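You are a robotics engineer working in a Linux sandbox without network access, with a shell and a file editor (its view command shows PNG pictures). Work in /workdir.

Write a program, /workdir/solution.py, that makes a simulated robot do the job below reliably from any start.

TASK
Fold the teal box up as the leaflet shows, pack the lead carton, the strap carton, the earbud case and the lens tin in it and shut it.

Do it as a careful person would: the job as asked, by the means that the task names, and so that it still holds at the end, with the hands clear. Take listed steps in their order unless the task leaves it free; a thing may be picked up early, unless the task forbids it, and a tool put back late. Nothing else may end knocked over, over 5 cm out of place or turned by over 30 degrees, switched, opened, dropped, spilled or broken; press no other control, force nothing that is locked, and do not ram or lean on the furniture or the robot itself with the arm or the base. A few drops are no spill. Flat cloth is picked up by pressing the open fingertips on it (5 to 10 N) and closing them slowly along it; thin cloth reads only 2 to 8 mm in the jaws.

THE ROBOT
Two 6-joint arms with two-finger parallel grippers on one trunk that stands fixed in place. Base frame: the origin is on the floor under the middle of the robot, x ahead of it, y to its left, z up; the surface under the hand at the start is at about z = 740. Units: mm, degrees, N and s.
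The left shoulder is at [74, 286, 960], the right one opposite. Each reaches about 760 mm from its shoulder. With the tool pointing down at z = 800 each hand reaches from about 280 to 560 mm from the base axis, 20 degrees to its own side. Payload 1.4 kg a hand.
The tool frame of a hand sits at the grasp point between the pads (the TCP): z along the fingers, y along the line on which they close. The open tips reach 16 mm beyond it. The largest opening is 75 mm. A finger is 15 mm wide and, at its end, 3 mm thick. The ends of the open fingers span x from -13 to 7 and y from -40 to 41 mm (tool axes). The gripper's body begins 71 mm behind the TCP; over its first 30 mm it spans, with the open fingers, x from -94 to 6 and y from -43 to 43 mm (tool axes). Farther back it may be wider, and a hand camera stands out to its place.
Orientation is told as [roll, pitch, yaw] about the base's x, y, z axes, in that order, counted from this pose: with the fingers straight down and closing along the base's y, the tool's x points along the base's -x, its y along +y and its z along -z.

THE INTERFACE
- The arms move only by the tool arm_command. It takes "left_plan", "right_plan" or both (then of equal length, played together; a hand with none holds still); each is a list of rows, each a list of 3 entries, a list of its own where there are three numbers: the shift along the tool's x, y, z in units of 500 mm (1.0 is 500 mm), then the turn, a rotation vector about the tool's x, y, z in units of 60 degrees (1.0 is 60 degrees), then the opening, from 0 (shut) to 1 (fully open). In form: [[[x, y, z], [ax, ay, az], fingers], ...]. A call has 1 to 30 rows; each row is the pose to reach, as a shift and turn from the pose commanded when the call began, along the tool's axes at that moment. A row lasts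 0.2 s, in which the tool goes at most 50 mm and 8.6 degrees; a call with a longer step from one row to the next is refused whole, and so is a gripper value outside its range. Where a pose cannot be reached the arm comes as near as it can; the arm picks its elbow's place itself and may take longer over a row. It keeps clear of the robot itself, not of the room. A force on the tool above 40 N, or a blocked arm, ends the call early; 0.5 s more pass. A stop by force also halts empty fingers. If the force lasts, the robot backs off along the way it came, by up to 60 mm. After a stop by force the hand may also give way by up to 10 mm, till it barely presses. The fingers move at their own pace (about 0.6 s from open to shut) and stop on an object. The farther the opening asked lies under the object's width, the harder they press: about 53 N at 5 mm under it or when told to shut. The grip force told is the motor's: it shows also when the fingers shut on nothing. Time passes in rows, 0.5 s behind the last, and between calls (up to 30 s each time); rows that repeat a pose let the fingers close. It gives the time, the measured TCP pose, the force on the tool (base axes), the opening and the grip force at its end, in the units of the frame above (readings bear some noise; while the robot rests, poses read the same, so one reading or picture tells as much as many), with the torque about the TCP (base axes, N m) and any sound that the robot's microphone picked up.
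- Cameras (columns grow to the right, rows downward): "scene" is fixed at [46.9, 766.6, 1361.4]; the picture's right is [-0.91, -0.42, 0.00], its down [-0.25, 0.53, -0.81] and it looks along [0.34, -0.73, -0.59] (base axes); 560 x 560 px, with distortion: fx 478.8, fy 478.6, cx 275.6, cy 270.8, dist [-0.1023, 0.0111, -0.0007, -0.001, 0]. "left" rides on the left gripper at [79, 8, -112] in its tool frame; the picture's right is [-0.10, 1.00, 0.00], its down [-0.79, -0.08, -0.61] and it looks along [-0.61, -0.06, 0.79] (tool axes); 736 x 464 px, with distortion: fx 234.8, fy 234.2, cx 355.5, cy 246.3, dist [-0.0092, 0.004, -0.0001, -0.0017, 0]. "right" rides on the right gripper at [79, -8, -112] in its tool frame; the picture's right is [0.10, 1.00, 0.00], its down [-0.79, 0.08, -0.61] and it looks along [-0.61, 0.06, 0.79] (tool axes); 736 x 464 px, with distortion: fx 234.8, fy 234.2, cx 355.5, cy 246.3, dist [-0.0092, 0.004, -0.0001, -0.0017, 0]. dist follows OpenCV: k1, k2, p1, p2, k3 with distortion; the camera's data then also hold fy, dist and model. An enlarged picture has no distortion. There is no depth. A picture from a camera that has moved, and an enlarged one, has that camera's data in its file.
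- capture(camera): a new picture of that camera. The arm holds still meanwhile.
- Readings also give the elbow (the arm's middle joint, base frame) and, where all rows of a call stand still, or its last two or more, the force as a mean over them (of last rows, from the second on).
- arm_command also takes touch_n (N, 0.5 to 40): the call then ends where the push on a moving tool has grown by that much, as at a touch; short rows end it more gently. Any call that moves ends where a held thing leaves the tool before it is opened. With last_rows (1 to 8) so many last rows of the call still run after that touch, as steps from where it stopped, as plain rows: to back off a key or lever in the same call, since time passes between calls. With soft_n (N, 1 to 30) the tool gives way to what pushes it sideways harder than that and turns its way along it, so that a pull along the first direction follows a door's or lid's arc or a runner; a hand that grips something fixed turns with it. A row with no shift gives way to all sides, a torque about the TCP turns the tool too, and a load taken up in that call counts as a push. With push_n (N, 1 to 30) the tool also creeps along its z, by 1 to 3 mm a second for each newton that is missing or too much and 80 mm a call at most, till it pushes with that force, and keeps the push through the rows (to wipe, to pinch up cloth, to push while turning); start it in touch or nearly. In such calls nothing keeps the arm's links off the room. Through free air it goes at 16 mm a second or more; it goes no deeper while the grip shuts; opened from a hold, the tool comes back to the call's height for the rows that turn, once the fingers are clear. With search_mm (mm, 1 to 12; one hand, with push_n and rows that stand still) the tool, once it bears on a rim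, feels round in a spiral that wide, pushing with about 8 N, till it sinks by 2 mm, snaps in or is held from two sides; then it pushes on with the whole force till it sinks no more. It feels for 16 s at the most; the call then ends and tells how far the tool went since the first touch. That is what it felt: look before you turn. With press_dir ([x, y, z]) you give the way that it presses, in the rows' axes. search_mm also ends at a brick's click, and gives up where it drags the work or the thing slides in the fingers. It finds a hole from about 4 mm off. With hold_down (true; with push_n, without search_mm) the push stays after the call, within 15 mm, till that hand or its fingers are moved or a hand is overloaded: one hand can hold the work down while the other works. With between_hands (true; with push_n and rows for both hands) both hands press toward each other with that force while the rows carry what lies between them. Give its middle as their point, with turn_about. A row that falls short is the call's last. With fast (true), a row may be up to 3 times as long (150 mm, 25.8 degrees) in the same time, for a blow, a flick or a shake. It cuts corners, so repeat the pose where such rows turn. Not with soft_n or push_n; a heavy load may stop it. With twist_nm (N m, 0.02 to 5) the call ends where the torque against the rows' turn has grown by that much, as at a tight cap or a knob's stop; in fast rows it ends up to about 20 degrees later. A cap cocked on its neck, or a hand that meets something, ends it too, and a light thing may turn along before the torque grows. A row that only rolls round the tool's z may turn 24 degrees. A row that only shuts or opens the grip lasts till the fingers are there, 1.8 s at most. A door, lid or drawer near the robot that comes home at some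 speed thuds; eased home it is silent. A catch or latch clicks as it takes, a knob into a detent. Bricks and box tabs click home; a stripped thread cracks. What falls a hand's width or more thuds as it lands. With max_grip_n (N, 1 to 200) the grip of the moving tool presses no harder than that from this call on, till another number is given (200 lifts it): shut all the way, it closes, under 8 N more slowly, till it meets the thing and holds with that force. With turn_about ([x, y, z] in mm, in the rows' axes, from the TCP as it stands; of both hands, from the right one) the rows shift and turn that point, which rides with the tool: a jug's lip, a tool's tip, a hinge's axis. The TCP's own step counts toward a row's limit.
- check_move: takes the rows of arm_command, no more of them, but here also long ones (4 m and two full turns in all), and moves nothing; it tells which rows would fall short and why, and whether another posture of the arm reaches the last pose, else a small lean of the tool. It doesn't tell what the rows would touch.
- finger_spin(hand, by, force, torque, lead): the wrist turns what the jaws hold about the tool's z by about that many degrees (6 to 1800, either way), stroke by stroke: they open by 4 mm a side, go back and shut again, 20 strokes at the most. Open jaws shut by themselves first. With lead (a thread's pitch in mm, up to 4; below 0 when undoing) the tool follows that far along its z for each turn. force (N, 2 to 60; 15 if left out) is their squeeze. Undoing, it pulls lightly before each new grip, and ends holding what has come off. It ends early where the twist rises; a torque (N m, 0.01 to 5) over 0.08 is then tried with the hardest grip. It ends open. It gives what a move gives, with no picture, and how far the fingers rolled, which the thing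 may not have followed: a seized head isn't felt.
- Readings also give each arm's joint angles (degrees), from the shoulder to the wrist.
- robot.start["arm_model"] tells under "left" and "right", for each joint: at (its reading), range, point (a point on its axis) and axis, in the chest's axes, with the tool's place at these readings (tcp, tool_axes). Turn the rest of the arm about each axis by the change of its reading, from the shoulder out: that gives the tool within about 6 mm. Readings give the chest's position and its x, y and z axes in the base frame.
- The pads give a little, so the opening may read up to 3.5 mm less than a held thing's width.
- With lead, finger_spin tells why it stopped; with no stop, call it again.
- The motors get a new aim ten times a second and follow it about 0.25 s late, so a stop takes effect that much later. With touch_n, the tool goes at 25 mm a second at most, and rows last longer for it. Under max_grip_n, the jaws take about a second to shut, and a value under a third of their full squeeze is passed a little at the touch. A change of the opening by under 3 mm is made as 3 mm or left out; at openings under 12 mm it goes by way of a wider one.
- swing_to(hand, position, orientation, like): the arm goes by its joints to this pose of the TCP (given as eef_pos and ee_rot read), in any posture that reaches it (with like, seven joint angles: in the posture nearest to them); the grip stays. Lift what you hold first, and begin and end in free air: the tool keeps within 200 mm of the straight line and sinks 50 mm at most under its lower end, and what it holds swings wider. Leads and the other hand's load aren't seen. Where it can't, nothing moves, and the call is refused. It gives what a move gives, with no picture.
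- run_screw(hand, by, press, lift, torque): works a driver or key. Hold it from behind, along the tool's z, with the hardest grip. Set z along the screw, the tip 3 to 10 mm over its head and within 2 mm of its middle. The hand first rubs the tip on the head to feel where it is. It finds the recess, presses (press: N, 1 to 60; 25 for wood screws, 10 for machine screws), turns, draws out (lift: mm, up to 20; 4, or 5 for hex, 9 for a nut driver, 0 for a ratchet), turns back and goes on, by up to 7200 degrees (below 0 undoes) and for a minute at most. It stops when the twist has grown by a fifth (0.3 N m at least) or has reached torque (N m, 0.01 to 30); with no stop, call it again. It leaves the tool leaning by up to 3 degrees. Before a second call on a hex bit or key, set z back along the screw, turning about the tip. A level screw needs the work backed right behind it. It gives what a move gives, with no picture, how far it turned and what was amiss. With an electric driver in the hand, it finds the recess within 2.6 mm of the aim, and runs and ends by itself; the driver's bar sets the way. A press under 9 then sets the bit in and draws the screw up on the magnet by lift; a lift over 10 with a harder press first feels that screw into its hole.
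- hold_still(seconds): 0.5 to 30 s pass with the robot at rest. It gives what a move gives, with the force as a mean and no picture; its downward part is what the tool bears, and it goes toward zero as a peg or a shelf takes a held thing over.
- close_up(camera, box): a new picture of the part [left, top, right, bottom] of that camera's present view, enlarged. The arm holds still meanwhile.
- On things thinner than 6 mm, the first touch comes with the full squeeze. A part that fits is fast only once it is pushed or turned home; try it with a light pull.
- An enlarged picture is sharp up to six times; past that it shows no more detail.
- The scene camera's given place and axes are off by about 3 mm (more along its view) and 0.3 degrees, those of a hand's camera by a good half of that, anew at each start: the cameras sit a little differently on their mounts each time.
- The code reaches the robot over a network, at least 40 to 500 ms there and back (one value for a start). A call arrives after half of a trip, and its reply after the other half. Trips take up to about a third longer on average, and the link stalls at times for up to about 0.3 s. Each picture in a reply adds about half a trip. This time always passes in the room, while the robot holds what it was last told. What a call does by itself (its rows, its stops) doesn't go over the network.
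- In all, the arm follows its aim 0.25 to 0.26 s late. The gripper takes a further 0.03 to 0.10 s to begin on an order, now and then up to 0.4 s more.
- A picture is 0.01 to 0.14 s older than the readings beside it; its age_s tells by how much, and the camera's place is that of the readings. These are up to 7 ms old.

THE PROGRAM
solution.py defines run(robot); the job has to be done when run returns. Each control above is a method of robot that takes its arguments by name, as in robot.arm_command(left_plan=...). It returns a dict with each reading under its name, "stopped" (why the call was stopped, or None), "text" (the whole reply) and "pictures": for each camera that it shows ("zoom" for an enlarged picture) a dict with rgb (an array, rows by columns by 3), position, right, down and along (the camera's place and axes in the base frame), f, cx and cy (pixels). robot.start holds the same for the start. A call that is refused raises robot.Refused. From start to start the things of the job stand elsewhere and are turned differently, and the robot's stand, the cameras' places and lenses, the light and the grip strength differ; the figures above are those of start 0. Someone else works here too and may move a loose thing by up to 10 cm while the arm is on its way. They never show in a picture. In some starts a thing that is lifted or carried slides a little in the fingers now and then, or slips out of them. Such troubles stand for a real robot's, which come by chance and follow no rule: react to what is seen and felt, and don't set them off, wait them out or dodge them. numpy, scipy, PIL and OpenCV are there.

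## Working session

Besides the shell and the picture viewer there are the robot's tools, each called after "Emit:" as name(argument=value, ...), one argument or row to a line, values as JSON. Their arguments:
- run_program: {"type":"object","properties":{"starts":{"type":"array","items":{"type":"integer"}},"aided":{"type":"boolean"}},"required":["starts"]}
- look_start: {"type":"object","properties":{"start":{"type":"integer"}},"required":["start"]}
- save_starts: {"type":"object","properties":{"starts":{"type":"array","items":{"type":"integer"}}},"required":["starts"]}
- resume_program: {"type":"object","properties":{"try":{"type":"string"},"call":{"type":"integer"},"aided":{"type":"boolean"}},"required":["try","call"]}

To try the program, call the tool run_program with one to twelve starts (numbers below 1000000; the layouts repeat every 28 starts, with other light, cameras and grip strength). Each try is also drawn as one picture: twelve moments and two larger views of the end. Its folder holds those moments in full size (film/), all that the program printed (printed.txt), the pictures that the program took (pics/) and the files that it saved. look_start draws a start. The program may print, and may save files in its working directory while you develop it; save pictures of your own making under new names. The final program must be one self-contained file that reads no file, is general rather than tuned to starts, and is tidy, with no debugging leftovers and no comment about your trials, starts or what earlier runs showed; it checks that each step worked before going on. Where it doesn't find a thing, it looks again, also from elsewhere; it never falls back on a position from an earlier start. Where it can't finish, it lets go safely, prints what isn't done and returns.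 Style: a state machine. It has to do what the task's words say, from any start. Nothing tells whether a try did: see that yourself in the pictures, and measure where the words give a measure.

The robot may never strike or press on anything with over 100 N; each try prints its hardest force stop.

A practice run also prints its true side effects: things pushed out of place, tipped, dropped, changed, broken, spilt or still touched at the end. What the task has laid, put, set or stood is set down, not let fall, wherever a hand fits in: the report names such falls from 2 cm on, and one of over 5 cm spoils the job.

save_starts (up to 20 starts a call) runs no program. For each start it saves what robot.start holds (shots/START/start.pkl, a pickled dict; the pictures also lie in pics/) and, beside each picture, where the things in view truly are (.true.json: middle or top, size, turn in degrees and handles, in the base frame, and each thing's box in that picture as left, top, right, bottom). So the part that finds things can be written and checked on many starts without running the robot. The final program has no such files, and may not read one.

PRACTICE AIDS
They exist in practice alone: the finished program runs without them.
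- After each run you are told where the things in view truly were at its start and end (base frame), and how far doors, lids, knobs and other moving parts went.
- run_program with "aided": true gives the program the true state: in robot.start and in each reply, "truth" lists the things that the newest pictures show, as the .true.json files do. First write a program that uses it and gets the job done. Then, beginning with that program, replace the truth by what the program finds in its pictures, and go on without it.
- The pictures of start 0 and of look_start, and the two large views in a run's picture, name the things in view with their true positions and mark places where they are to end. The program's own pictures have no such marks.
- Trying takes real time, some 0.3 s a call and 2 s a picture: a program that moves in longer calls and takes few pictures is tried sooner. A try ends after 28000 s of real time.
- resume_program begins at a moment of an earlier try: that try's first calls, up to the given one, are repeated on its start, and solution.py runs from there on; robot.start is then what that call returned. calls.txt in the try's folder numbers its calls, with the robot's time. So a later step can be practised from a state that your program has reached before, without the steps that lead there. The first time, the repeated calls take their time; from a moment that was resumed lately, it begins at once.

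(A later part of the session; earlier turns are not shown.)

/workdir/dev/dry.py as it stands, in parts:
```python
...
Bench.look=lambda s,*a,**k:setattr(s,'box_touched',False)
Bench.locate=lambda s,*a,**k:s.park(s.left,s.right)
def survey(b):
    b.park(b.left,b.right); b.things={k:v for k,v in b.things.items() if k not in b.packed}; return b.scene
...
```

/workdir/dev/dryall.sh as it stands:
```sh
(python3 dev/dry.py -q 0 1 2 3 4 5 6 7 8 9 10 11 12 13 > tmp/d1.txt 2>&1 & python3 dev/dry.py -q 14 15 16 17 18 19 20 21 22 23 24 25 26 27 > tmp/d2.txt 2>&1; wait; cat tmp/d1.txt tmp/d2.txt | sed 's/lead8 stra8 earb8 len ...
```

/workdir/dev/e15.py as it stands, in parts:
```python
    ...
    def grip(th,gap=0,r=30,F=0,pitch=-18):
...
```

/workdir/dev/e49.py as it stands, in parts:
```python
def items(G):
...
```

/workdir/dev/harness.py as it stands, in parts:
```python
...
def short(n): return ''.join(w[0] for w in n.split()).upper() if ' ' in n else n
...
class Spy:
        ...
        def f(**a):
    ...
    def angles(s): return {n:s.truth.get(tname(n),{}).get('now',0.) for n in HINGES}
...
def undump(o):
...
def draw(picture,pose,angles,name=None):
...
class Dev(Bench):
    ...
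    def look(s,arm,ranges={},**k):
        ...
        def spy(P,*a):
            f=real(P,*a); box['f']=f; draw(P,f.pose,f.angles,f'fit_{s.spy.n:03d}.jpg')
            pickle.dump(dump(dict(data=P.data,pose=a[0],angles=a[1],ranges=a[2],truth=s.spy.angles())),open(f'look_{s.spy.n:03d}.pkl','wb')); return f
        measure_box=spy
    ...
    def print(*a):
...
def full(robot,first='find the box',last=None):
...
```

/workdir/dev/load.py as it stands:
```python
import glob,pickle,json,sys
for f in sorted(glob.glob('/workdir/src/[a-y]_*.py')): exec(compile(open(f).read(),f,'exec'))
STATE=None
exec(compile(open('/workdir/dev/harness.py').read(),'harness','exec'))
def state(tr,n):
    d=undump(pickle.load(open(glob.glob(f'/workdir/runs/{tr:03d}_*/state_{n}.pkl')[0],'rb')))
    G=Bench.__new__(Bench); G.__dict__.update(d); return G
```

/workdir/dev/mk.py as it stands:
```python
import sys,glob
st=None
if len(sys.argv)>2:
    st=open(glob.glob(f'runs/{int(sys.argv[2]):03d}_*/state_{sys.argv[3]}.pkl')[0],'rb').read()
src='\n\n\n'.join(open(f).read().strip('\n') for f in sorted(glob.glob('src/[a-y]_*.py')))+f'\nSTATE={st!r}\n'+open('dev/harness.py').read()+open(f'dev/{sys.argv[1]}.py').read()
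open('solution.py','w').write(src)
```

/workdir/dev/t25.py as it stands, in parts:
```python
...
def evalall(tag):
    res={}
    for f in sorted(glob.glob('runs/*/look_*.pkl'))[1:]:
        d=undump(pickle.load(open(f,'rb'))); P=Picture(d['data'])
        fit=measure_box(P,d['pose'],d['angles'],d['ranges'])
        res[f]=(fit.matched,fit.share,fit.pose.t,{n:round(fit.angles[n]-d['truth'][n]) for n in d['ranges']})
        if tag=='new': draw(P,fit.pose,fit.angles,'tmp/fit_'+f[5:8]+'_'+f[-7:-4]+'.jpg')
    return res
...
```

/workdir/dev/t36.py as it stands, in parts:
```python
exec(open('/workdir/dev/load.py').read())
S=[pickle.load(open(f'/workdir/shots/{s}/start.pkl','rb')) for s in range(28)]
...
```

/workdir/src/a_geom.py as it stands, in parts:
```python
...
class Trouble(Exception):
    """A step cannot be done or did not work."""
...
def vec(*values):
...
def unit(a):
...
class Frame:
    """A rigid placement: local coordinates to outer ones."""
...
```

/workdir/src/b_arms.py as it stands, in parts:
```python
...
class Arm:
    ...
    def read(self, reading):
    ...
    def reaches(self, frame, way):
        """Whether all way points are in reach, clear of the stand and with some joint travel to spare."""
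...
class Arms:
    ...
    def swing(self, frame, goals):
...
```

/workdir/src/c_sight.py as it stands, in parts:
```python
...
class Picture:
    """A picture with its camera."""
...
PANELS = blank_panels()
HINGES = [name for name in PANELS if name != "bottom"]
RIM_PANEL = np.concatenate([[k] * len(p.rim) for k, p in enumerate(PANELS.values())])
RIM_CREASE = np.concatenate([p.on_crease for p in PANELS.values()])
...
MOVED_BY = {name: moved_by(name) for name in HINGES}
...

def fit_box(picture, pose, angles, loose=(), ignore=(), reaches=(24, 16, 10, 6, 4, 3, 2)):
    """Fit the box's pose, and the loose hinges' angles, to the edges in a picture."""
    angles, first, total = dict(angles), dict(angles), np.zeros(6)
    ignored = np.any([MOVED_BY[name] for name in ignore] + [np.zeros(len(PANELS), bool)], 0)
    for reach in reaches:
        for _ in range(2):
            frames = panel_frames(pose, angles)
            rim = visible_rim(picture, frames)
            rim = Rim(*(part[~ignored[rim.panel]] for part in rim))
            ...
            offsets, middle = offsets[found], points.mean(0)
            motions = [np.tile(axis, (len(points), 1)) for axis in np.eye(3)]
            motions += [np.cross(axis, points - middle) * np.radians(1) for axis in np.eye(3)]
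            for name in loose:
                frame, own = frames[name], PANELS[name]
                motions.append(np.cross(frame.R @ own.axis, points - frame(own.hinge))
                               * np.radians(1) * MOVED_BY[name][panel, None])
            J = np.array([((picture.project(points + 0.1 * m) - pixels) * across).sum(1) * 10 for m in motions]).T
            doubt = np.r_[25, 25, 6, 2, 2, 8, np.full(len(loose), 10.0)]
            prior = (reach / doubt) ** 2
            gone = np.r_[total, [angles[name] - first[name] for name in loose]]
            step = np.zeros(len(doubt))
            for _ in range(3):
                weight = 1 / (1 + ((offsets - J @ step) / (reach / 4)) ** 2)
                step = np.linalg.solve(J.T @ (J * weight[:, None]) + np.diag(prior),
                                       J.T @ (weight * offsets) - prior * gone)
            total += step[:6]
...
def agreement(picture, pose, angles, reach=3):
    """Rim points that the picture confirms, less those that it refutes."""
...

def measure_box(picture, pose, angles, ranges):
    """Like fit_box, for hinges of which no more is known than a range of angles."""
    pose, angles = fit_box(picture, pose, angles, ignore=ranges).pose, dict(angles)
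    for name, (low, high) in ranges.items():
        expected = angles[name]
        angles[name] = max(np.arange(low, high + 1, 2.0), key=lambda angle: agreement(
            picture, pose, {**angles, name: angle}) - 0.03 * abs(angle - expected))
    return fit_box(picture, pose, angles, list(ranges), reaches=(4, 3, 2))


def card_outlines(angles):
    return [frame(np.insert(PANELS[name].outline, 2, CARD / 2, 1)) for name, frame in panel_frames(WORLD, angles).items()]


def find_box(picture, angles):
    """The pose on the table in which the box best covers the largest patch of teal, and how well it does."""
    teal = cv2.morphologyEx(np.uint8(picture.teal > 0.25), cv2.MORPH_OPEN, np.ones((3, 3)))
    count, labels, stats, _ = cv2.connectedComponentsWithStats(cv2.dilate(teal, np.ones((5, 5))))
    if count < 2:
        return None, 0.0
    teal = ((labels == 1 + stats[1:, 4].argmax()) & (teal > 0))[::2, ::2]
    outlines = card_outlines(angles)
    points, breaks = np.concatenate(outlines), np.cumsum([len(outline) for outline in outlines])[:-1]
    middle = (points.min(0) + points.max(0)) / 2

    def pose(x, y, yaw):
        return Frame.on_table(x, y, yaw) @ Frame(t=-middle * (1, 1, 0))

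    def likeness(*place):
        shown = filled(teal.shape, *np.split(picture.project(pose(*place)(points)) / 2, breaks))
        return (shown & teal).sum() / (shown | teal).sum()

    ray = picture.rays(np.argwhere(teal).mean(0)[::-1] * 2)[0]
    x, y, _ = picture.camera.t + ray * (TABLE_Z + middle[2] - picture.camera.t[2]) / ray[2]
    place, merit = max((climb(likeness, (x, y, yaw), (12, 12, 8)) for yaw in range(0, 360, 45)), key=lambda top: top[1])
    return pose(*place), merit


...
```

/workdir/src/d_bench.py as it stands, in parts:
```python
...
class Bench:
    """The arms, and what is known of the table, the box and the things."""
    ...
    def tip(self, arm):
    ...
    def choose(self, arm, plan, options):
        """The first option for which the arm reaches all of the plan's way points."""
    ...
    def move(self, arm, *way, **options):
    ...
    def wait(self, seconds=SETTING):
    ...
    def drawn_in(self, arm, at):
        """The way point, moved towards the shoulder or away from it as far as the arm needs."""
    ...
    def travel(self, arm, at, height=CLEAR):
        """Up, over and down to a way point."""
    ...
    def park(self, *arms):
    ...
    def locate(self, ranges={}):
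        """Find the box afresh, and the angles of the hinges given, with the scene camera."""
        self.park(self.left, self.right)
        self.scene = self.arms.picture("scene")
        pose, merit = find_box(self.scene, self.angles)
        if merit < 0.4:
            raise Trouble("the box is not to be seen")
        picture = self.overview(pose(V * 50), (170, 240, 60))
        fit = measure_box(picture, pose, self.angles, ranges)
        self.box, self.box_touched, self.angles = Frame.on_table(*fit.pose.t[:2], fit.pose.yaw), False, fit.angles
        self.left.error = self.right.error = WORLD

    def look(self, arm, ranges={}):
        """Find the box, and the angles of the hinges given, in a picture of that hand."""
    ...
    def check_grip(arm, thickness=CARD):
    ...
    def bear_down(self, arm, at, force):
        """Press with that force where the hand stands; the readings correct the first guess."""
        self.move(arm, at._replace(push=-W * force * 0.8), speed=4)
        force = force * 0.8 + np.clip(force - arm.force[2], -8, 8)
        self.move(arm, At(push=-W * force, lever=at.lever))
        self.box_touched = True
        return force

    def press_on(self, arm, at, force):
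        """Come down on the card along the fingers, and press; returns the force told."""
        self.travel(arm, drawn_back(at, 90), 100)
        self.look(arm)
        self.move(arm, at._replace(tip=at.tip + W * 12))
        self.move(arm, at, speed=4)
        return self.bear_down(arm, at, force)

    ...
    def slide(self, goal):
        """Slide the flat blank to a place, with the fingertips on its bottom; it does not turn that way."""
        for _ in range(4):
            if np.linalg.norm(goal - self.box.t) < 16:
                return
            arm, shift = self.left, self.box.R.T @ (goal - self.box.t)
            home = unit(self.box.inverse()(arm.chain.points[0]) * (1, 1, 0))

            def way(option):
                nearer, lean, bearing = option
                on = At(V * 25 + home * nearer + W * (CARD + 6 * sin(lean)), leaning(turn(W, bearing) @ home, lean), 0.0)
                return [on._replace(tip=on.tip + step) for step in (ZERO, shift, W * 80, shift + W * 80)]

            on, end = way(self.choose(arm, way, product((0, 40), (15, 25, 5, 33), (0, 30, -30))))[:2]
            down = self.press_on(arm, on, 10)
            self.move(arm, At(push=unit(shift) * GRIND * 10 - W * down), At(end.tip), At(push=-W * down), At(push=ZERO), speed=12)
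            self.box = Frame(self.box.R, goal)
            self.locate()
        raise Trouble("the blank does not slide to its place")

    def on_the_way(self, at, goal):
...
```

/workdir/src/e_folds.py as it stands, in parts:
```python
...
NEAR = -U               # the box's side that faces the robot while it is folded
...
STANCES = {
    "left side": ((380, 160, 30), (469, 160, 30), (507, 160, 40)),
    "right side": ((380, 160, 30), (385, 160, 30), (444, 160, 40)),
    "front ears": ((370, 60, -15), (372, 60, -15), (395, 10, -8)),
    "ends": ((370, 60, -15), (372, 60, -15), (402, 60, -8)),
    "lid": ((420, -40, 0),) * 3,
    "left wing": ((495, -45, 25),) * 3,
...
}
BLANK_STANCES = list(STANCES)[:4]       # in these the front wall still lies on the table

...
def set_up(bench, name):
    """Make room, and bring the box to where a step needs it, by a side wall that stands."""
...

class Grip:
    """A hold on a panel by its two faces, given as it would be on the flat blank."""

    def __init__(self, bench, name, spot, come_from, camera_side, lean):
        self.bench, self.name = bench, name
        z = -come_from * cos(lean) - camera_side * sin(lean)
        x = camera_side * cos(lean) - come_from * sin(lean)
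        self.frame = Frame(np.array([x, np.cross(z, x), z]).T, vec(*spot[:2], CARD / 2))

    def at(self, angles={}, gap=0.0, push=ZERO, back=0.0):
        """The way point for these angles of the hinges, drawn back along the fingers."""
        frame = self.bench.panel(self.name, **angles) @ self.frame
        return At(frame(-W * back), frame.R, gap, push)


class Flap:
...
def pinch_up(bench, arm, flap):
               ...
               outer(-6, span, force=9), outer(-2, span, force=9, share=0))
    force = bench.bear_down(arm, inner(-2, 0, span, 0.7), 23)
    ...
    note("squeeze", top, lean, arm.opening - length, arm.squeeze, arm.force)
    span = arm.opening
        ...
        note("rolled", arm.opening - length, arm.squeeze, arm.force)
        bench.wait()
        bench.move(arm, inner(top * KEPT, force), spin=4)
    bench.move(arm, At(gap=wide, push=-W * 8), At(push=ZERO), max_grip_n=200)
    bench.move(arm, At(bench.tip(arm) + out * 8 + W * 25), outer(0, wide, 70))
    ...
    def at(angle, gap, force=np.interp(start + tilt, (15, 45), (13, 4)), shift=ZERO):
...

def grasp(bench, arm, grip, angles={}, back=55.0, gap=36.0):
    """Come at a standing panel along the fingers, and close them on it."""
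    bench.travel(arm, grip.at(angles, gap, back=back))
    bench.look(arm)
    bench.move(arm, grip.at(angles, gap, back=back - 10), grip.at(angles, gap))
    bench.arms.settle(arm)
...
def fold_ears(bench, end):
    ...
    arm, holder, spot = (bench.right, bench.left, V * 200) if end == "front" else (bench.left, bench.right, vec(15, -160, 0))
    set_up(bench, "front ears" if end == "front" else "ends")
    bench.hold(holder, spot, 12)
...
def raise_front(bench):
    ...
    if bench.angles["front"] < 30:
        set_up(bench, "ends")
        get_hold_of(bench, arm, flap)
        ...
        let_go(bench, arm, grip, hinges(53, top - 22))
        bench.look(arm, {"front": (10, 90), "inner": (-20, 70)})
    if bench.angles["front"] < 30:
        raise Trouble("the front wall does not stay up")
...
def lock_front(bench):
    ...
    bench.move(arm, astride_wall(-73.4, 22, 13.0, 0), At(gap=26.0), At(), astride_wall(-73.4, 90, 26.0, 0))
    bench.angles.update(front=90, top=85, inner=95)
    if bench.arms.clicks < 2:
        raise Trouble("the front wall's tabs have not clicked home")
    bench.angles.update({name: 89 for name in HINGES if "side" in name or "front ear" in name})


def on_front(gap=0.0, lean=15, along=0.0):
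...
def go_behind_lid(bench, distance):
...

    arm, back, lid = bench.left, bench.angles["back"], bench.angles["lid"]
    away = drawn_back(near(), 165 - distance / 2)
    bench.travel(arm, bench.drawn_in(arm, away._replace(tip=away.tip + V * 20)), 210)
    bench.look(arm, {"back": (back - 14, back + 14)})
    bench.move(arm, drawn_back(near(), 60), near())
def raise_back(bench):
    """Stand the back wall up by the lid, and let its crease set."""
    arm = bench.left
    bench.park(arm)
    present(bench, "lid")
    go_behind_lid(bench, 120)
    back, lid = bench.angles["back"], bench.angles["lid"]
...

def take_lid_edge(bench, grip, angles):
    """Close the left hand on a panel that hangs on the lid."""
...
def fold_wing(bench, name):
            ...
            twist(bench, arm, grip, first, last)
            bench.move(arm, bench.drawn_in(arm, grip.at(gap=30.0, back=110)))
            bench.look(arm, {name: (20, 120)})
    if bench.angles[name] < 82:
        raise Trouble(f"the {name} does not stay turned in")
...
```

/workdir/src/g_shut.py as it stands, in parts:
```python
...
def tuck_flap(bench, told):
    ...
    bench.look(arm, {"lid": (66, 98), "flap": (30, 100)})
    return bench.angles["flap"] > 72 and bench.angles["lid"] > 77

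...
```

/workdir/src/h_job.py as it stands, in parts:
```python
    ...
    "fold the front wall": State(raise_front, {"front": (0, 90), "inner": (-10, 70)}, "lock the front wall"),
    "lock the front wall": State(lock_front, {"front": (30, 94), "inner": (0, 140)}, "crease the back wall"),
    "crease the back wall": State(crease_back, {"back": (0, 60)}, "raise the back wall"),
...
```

View /workdir/tmp/a.png

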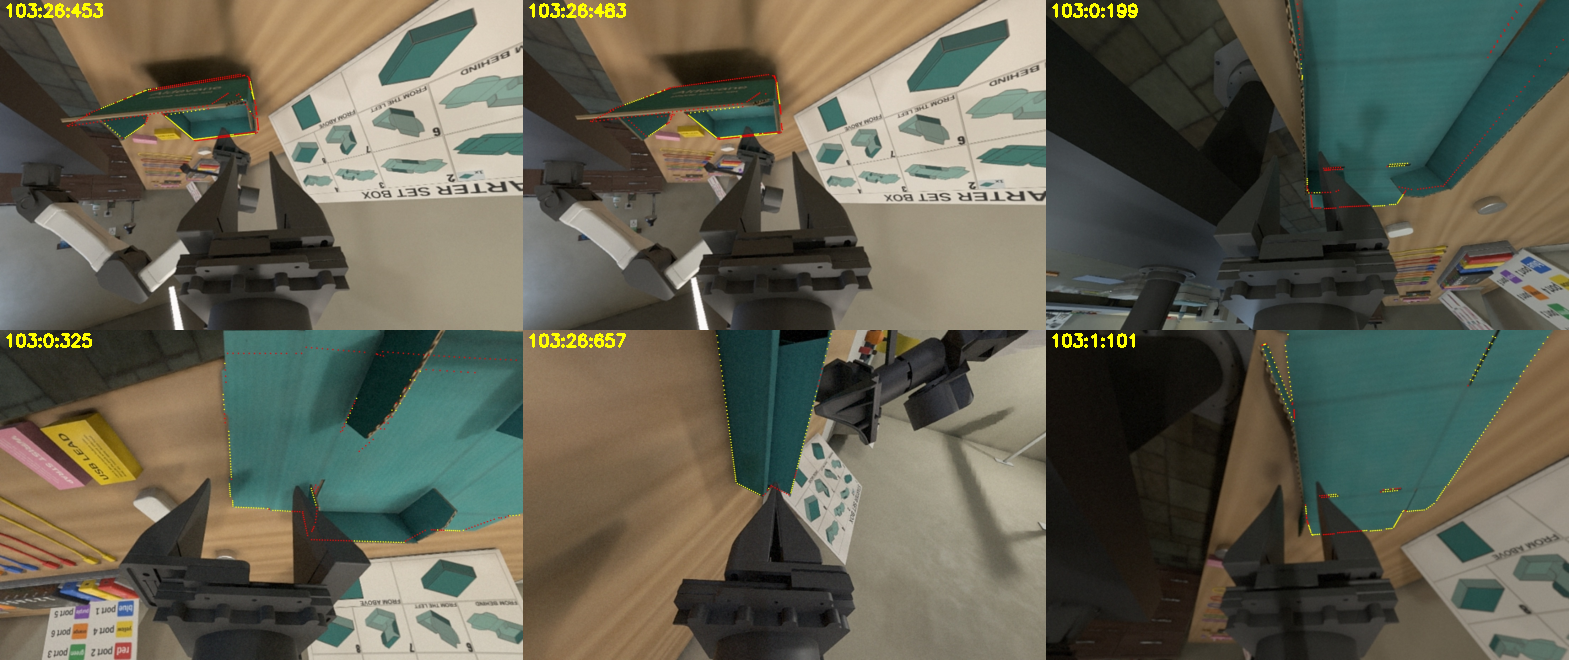

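```bash
cd /workdir && cat > dev/bench_looks.py <<'EOF'
"""python3 dev/bench_looks.py 'runs/103*' [-v]"""
exec(open('/workdir/dev/load.py').read())
import time
from multiprocessing import Pool
def one(f):
    d=undump(pickle.load(open(f,'rb'))); P=Picture(d['data']); t=time.time()
    r=measure_box(P,d['pose'],d['angles'],d['ranges']); t=time.time()-t
    if '-d' in sys.argv: draw(P,r.pose,r.angles,f.replace('look_','fit_').replace('.pkl','.jpg'))
    T=d['truth']; F=d.get('fresh',T); known=[k for k in F if abs(T[k])>1e-9]
    return dict(f=f,share=r.share,n=r.matched,t=t,rng={k:(r.angles[k],T[k]) for k in d['ranges'] if k in known},
        soft={k:(d['angles'][k]-T[k],r.angles[k]-T[k]) for k in known if k not in d['ranges'] and abs(r.angles[k]-d['angles'][k])>1e-6},pose=r.pose,scene=P.width==P.height)
fs=sorted(f for g in sys.argv[1].split(',') for f in glob.glob(g+'/look_*.pkl'))
with Pool(2) as p: R=p.map(one,fs)
H=[r for r in R if not r['scene']]; S=[r for r in R if r['scene']]
for nm,X in(('hand',H),('scene',S)):
    sh=np.array([r['share'] for r in X]); e=np.array([abs(a-b) for r in X for a,b in r['rng'].values()]); so=np.abs([v for r in X for v in r['soft'].values()] or [(0,0)])
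    print(nm,len(X),'share pct',np.percentile(sh,[2,10,25,50]).round(2).tolist(),'ranged err',np.percentile(e,[50,75,90,97]).round(1),'soft before',np.percentile(so[:,0],[50,90,98]).round(1),'after',np.percentile(so[:,1],[50,90,98]).round(1),'t',np.mean([r['t'] for r in X]).round(2))
if '-v' in sys.argv:
  for r in R:
    bad={short(k):(round(a),round(b)) for k,(a,b) in r['rng'].items() if abs(a-b)>8}; worse={short(k):(round(a),round(b)) for k,(a,b) in r['soft'].items() if abs(b)>9 and abs(b)>abs(a)+3}
    if bad or worse or r['share']<.55: print(r['f'][5:].replace('_start',':').replace('/look_',':')[:-4],'S' if r['scene'] else 'h',r['n'],round(r['share'],2),bad or '','worse' if worse else '',worse or '')
EOF
sed -i 's/truth=s.spy.angles())/truth=s.spy.angles(),fresh=s.spy.seen())/g' dev/harness.py
python3 dev/bench_looks.py 'runs/103*'
python3 - <<'EOF'
p='/workdir/src/c_sight.py'; s=open(p).read()
a=s.index('def measure_box'); b=s.index('def card_outlines')
s=s[:a]+'''def springy(angles):
    """The hinges of panels that neither lie on the table nor are held by the locked front wall."""
    def raised(name):
        return name != "bottom" and (abs(angles[name]) > 5 or raised(PANELS[name].parent))

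    return [name for name in HINGES if raised(name) and not (angles["top"] > 70 and name in LOCKED)]


def measure_box(picture, pose, angles, ranges):
    """Like fit_box, for hinges of which no more is known than a range of angles."""
    loose = [name for name in springy(angles) if name not in ranges]
    pose = fit_box(picture, pose, angles, ignore=ranges, reaches=(24, 16)).pose
    pose, angles, *_ = fit_box(picture, pose, angles, loose, ranges, (12, 8, 5, 3))
    for name, (low, high) in ranges.items():
        expected = angles[name]
        angles[name] = max(np.arange(low, high + 1, 2.0), key=lambda angle: agreement(
            picture, pose, {**angles, name: angle}) - 0.03 * abs(angle - expected))
    return fit_box(picture, pose, angles, loose + list(ranges), reaches=(4, 3, 2))


'''+s[b:]
s=s.replace('''RIM_PANEL = np''','''LOCKED = {"front": 90, "top": 83, "inner": 97, "left side": 90, "right side": 90, "left front ear": 90, "right front ear": 90}
RIM_PANEL = np''')
s=s.replace('''def fit_box(picture, pose, angles, loose=(), ignore=(), reaches=(24, 16, 10, 6, 4, 3, 2)):''','''def fit_box(picture, pose, angles, loose, ignore, reaches):''')
s=s.replace('fit_box(picture, pose, angles, ignore=ranges, reaches=(24, 16))','fit_box(picture, pose, angles, [], ranges, (24, 16))').replace('loose + list(ranges), reaches=(4, 3, 2))','loose + list(ranges), [], (4, 3, 2))')
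s=s.replace('np.full(len(loose), 10.0)]','np.full(len(loose), 4.0)]')
open(p,'w').write(s)
EOF
python3 dev/bench_looks.py 'runs/103*' -v
```

```text
hand 169 share pct [0.49, 0.57, 0.7, 0.78] ranged err [ 2.7  6.4 17.5 33.3] soft before [0. 0. 0.] after [0. 0. 0.] t 0.27
scene 85 share pct [0.42, 0.67, 0.76, 0.88] ranged err [ 8.9 35.2 77.7 83.2] soft before [0. 0. 0.] after [0. 0. 0.] t 0.46
hand 169 share pct [0.55, 0.65, 0.75, 0.84] ranged err [ 1.9  6.4 14.7 33.3] soft before [ 2.5 10.3 26.8] after [ 1.6  9.5 26. ] t 0.22
scene 85 share pct [0.42, 0.68, 0.83, 0.9] ranged err [ 9.6 36.9 80.9 87.4] soft before [ 2.9 12.7 40.9] after [ 1.7 12.6 40.5] t 0.33
103:0:125 h 196 0.76 {'RFE': (2, -7)}  
103:0:163 h 197 0.86 {'LFE': (64, 55)}  
103:0:199 h 103 0.54   
103:0:490 S 364 0.84 {'front': (94, 52), 'inner': (28, 74)}  
103:0:503 h 112 0.45   
103:0:514 S 364 0.84 {'front': (94, 52), 'inner': (28, 74)}  
103:0:527 h 124 0.54   
103:0:544 S 359 0.84 {'front': (95, 18), 'inner': (38, 74)}  
103:0:585 S 338 0.75 {'front': (93, 12), 'inner': (101, 64)}  
103:1:101 h 204 0.89 {'LFE': (-2, -17)}  
103:1:381 h 179 0.72 {'inner': (17, 26)}  
103:1:432 S 389 0.87 {'front': (29, 87), 'inner': (37, 56)}  
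103:1:463 S 379 0.79 {'front': (92, 74), 'inner': (30, 72)}  
103:1:504 S 292 0.76 {'front': (94, 13), 'inner': (100, 72)}  
103:1:530 S 271 0.68 {'front': (94, 12), 'inner': (100, 67)}  
103:1:554 S 302 0.69 {'front': (44, 11), 'inner': (4, 117)}  
103:1:567 h 124 0.5   
103:26:103 h 202 0.9 {'LFE': (-2, -22)}  
103:26:210 h 258 0.83 {'LFE': (97, 88)}  
103:26:402 h 102 0.91 {'back': (47, 90)}  
103:26:437 h 139 0.85 {'LW': (78, 89)}  
103:26:453 h 168 0.66 {'RW': (72, 87)}  
103:26:468 h 162 0.65 {'RW': (116, 87)}  
103:26:483 h 170 0.73 {'RW': (120, 87)}  
103:26:503 S 268 0.84 {'flap': (61, 53)}  
103:26:647 h 104 0.9 {'flap': (44, 56)}  
103:26:651 h 101 0.78 {'flap': (64, 56)}  
103:26:659 h 64 0.93 {'flap': (60, 93)}  
103:26:661 h 66 0.93 {'flap': (60, 93)}  
103:26:663 h 66 0.94 {'flap': (60, 93)}  
103:26:665 h 67 0.96 {'flap': (60, 93)}  
103:26:677 S 190 0.46 {'back': (74, 86), 'lid': (65, 78)}  
103:26:679 S 213 0.47   
103:26:686 S 189 0.4 {'back': (72, 86), 'lid': (67, 78), 'flap': (6, 93)}  
103:26:688 S 194 0.42  worse {'flap': (-83, -87)}
103:26:695 S 194 0.42 {'back': (70, 86), 'lid': (69, 78), 'flap': (6, 93)}  
103:26:697 S 221 0.44  worse {'flap': (-83, -88)}
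103:26:704 S 194 0.41 {'back': (70, 86), 'lid': (69, 78), 'flap': (6, 93)}  
103:26:706 S 225 0.49  worse {'flap': (-83, -88)}
```

```bash
cd /workdir && python3 - <<'EOF'
def sub(p,*pairs):
    s=open(p).read()
    for a,b in pairs:
        assert a in s,(p,a)
        s=s.replace(a,b)
    open(p,'w').write(s)
open('/workdir/dev/ed.py','w').write('''def sub(p,*pairs):
    p='/workdir/'+p; s=open(p).read()
    for a,b in pairs:
        assert a in s,(p,a)
        s=s.replace(a,b)
    open(p,'w').write(s)
def cut(p,a,b,new):
    p='/workdir/'+p; s=open(p).read(); i=s.index(a); j=s.index(b,i+1) if b else len(s)
    open(p,'w').write(s[:i]+new+s[j:])
''')
exec(open('/workdir/dev/ed.py').read())
cut('src/c_sight.py','    for name, (low, high) in ranges.items():\n        expected','    return fit_box(picture, pose, angles, loose + list','''    expected = dict(angles)

    def best(names, step, reach):
        def merit(values):
            trial = dict(zip(names, values))
            return agreement(picture, pose, {**angles, **trial}, reach) - 0.03 * sum(abs(trial[n] - expected[n]) for n in names)
        return zip(names, max(product(*(np.arange(ranges[n][0], ranges[n][1] + 1, step) for n in names)), key=merit))

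    for first, second in zip(ranges, list(ranges)[1:]):
        if MOVED_BY[first][list(PANELS).index(second)]:
            angles.update(best((first, second), 5.0, 6))
    for name in ranges:
        angles.update(best((name,), 2.0, 3))
''')
sub('src/c_sight.py',('def find_box(picture, angles):','def find_box(picture, angles, yaws):'),('for yaw in range(0, 360, 45)), key','for yaw in yaws), key'))
sub('src/d_bench.py',('pose, merit = find_box(self.scene, self.angles)','yaws = range(0, 360, 45) if self.edge is None else self.box.yaw + vec(0, -35, 35)\n        pose, merit = find_box(self.scene, self.angles, yaws)'),
 ('''        self.move(arm, at._replace(push=-W * force * 0.8), speed=4)
''','''        self.move(arm, *[at._replace(push=-W * push) for push in (0, 0, 1, 2, 3.5, force * 0.8)], speed=3)
'''),
 ('''        self.move(arm, at._replace(tip=at.tip + W * 12))
        self.move(arm, at, speed=4)
''','''        self.move(arm, at._replace(tip=at.tip + W * 12))
'''),
 ('''        for _ in range(4):
            if np.linalg.norm(goal - self.box.t) < 16:
                return
            arm, shift = self.left, self.box.R.T @ (goal - self.box.t)
''','''        arm, follows = self.left, 0.7       # the share of the hand's way that the card goes along
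        for _ in range(5):
            start, distance = self.box.t, np.linalg.norm(goal - self.box.t)
            if distance < 18:
                return
            shift = self.box.R.T @ unit(goal - start) * min(distance / follows, 130)
'''),
 ('''            self.box = Frame(self.box.R, goal)
            self.locate()
''','''            self.locate()
            follows = np.clip(np.linalg.norm(self.box.t - start) / np.linalg.norm(shift), 0.5, 1)
'''))
sub('src/e_folds.py',
 ('''    "ends": ((370, 60, -15), (372, 60, -15), (402, 60, -8)),
''','''    "back ears": ((370, 60, -15), (372, 60, -15), (402, 60, -8)),
    "front": ((380, 22, -7), (380, 22, -7), (402, 22, -7)),
'''),('list(STANCES)[:4]','list(STANCES)[:5]'),('set_up(bench, "front ears" if end == "front" else "ends")','set_up(bench, end + " ears")'),('set_up(bench, "ends")','set_up(bench, "front")'),
 ('''def grasp(bench, arm, grip, angles={}, back=55.0, gap=36.0):
    """Come at a standing panel along the fingers, and close them on it."""
    bench.travel(arm, grip.at(angles, gap, back=back))
    bench.look(arm)
''','''def grasp(bench, arm, grip, angles={}, back=55.0, gap=44.0):
    """Come at a standing panel along the fingers, and close them on it."""
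    bench.travel(arm, grip.at(angles, gap, back=back))
    bench.look(arm, around(bench, 24, grip.name))
    if angles and abs(angles[grip.name] - bench.angles[grip.name]) > 22:
        angles = {grip.name: np.clip(angles[grip.name], *around(bench, 22, grip.name)[grip.name])}
'''),
 ('''class Grip:''','''def around(bench, spread, *names):
    """Ranges about the angles that these hinges are thought to have."""
    return {name: (bench.angles[name] - spread, bench.angles[name] + spread) for name in names}


class Grip:'''),
 ('''    arm, back, lid = bench.left, bench.angles["back"], bench.angles["lid"]
    away''','''    arm = bench.left
    away'''),
 ('bench.look(arm, {"back": (back - 14, back + 14)})','bench.look(arm, around(bench, 14, "back"))'),
 ('''    arm, back, lid = bench.left, bench.angles["back"], bench.angles["lid"]
    bench.arms.swing(bench.box, {arm: bench.drawn_in(arm, grip.at(angles, 44.0, back=110))})
    bench.look(arm, {"back": (back - 16, back + 16), "lid": (lid - 16, lid + 16)})
''','''    arm = bench.left
    bench.arms.swing(bench.box, {arm: off_lid_edge(bench, grip, angles, 44.0)})
    bench.look(arm, around(bench, 15, "back", "lid"))
'''),
 ('''def take_lid_edge(''','''def off_lid_edge(bench, grip, angles, gap):
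    """The way point in front of a grip on the lid's edge, as far from it as the arm reaches."""
    def way(option):
        return [grip.at(angles, gap, back=option[0])._replace(tip=grip.at(angles, back=option[0]).tip + NEAR * option[1])]

    return way(bench.choose(bench.left, way, product((110, 95, 80, 65, 50), (0, 20, -20))))[0]


def take_lid_edge('''),
 ('''            bench.move(arm, bench.drawn_in(arm, grip.at(gap=30.0, back=110)))
            bench.look(arm, {name: (20, 120)})
''','''            bench.move(arm, off_lid_edge(bench, grip, {}, 30.0))
            rest = bench.angles[name]
            bench.look(arm, {**around(bench, 15, "back", "lid"), name: (0, 100)})
            if bench.angles[name] > 50:     # farther in, the wing is seen against the box's own colour
                bench.angles[name] = rest
'''),
 ('''    bench.wait()
    bench.move(arm, *[grip.at({name: angle}) for angle in np.linspace(last, rest, 6)])''','''    bench.wait()
    bench.check_grip(arm)
    bench.move(arm, *[grip.at({name: angle}) for angle in np.linspace(last, rest, 6)])'''),
 ('''    bench.angles.update(front=90, top=85, inner=95)
    if bench.arms.clicks < 2:
        raise Trouble("the front wall's tabs have not clicked home")
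    bench.angles.update({name: 89 for name in HINGES if "side" in name or "front ear" in name})
''','''    if bench.arms.clicks < 2:
        bench.angles.update(front=55, top=30, inner=70)
        raise Trouble("the front wall's tabs have not clicked home")
    bench.angles.update(LOCKED)
'''))
sub('src/g_shut.py',('return bench.angles["flap"] > 72 and bench.angles["lid"] > 77','return bench.angles["flap"] > 74'))
sub('src/h_job.py',('{"front": (30, 94), "inner": (0, 140)}','{"front": (0, 94), "inner": (0, 140)}'))
EOF
python3 dev/bench_looks.py 'runs/103*' -v | head -24; sh dev/dryall.sh | grep -v " ok "; python3 dev/dry.py 0 | grep "front 1\|sq"
```

```text
hand 169 share pct [0.55, 0.68, 0.75, 0.84] ranged err [ 3.9  8.7 19.5 33.3] soft before [ 2.5 10.3 26.8] after [ 1.6  9.5 26. ] t 0.33
scene 85 share pct [0.45, 0.7, 0.83, 0.9] ranged err [ 3.5 23.  41.4 66.8] soft before [ 2.9 12.7 40.9] after [ 1.7 12.8 40.5] t 1.33
103:0:125 h 196 0.76 {'RFE': (2, -7)}  
103:0:163 h 197 0.86 {'LFE': (64, 55)}  
103:0:199 h 103 0.54   
103:0:467 h 154 0.7 {'front': (29, 41), 'inner': (54, 32)}  
103:0:490 S 442 1.0 {'inner': (140, 74)}  
103:0:503 h 112 0.45   
103:0:514 S 427 1.0 {'inner': (141, 74)}  
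103:0:527 h 124 0.54   
103:0:544 S 386 0.87 {'front': (29, 18)}  
103:0:585 S 338 0.75 {'front': (93, 12), 'inner': (101, 64)}  
103:1:101 h 204 0.89 {'LFE': (-2, -17)}  
103:1:381 h 179 0.72 {'inner': (17, 26)}  
103:1:432 S 382 0.91 {'front': (39, 87), 'inner': (29, 56)}  
103:1:463 S 402 0.85 {'front': (52, 74), 'inner': (94, 72)}  
103:1:504 S 319 0.79 {'front': (32, 13), 'inner': (6, 72)}  
103:1:530 S 299 0.77 {'front': (29, 12), 'inner': (-1, 67)}  
103:1:554 S 391 0.73 {'front': (39, 11), 'inner': (140, 117)}  
103:1:567 h 124 0.5   
103:26:103 h 202 0.9 {'LFE': (-2, -22)}  
103:26:159 h 183 0.8 {'RBE': (-10, 0)}  
103:26:210 h 258 0.83 {'LFE': (97, 88)}  
103:26:349 h 171 0.69 {'inner': (48, 35)}  
0 edge 250 FAIL fold the near side wall the blank does not slide to its place ['<lambda>', 'fold_side'] stra10 lead10
1 edge 244 FAIL fold the near side wall the blank does not slide to its place ['<lambda>', 'fold_side'] stra10 lens10
3 edge 247 FAIL fold the near side wall the blank does not slide to its place ['<lambda>', 'fold_side'] lead10 stra10 earb10
4 edge 291 FAIL fold the near side wall the blank does not slide to its place ['<lambda>', 'fold_side'] lead10 stra20 RAKE-lens50[-140.  -54.] lens10
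5 edge 246 FAIL fold the near side wall the blank does not slide to its place ['<lambda>', 'fold_side'] stra10 earb20 lens28
6 edge 353 FAIL fold the near side wall the blank does not slide to its place ['<lambda>', 'fold_side'] stra10 earb10
7 edge 248 FAIL fold the near side wall the blank does not slide to its place ['<lambda>', 'fold_side'] stra10 lens10 earb10
8 edge 300 FAIL fold the near side wall the blank does not slide to its place ['<lambda>', 'fold_side'] earb10 stra10 RAKE-lead60[-127.  -47.] lead10
9 edge 297 FAIL fold the near side wall the blank does not slide to its place ['<lambda>', 'fold_side'] stra10
10 edge 302 FAIL fold the near side wall the blank does not slide to its place ['<lambda>', 'fold_side'] lead10 RAKE-earb60[-134.  -17.] earb10
11 edge 294 FAIL fold the near side wall the blank does not slide to its place ['<lambda>', 'fold_side'] stra10 earb20 lens20
12 edge 256 FAIL fold the near side wall the blank does not slide to its place ['<lambda>', 'fold_side'] lens10 stra10 earb10
13 edge 247 FAIL fold the near side wall the blank does not slide to its place ['<lambda>', 'fold_side'] earb10 lead10 stra10 lens28
14 edge 351 FAIL fold the near side wall the blank does not slide to its place ['<lambda>', 'fold_side'] lead10 lens0
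15 edge 307 FAIL fold the near side wall there is no room for the lens tin ['<lambda>', 'fold_side', 'clear_way'] lead10 stra10
16 edge 243 FAIL fold the near side wall the blank does not slide to its place ['<lambda>', 'fold_side'] lens10 lead10 earb10 RAKE-stra42[-123. -170.] stra10
18 edge 154 FAIL fold the near side wall the blank does not slide to its place ['<lambda>', 'fold_side']
19 edge 281 FAIL fold the near side wall the blank does not slide to its place ['<lambda>', 'fold_side'] lead10 lens20 RAKE-earb50[-135.  -65.] earb10
20 edge 204 FAIL fold the near side wall the blank does not slide to its place ['<lambda>', 'fold_side'] lens10 stra10 lead10 earb-20
21 edge 196 FAIL fold the near side wall the blank does not slide to its place ['<lambda>', 'fold_side'] stra10 lens10 earb10
22 edge 247 FAIL fold the near side wall the blank does not slide to its place ['<lambda>', 'fold_side'] lead10 lens10 stra28
23 edge 278 FAIL fold the near side wall the blank does not slide to its place ['<lambda>', 'fold_side']
24 edge 156 FAIL fold the near side wall the blank does not slide to its place ['<lambda>', 'fold_side'] lens10 lead10 stra10 RAKE-earb60[-94. -47.] earb10
25 edge 346 FAIL fold the near side wall the blank does not slide to its place ['<lambda>', 'fold_side']
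26 edge 191 FAIL fold the near side wall the blank does not slide to its place ['<lambda>', 'fold_side'] stra10
27 edge 248 FAIL fold the near side wall the blank does not slide to its place ['<lambda>', 'fold_side'] stra10 lens0
```

```bash
cd /workdir && python3 - <<'EOF'
exec(open('/workdir/dev/ed.py').read())
sub('src/c_sight.py',('''        if MOVED_BY[first][list(PANELS).index(second)]:''','''        if MOVED_BY[first][list(PANELS).index(second)] and min(np.ptp(ranges[first]), np.ptp(ranges[second])) > 45:'''))
sub('src/e_folds.py',('''        bench.look(arm, {"front": (10, 90), "inner": (-20, 70)})
''','''        bench.angles.update(front=43, top=8, inner=33)
        bench.look(arm, around(bench, 14, "front", "inner"))
'''))
sub('dev/dry.py',("Bench.locate=lambda s,*a,**k:s.park(s.left,s.right)\n","""def _loc(s,*a,**k):
    if hasattr(s,'on'): s.box=Frame(s.box.R,s.box.t+.7*(s.box(s.tip(s.left))-s.on)*(1,1,0)); del s.on
    s.park(s.left,s.right)
Bench.locate=_loc
_po=Bench.press_on
def _press(s,arm,at,f):
    r=_po(s,arm,at,f)
    if sys._getframe(1).f_code.co_name=='slide': s.on=s.box(s.tip(arm))
    return r
Bench.press_on=_press
"""))
EOF
sh dev/dryall.sh | grep -v " ok "; python3 dev/dry.py 0 | grep "front 1\|sq"; python3 dev/mk.py full
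```

```text
7 edge 248 FAIL fold the near side wall the left hand cannot reach the place ['<lambda>', 'fold_side', 'slide'] stra10 lens10 earb10
14 edge 351 FAIL pack the things the right hand cannot reach the place ['pack', 'pack_one', 'put_aside', 'rake', 'rake'] lead10 lens0 lead8 RAKE-stra50[-150.    3.] stra8
15 edge 307 FAIL fold the near side wall there is no room for the lens tin ['<lambda>', 'fold_side', 'clear_way'] lead10 stra10
18 edge 154 FAIL fold the near side wall the left hand cannot reach the place ['<lambda>', 'fold_side', 'slide']
     squeeze 36 0 -8.0 0.0 [-0. -0. 23.]
     squeeze 36 0 -8.0 0.0 [-0. -0. 23.]
     squeeze 36 0 -8.0 0.2 [-0. -0. 23.]
     front 110 8
```

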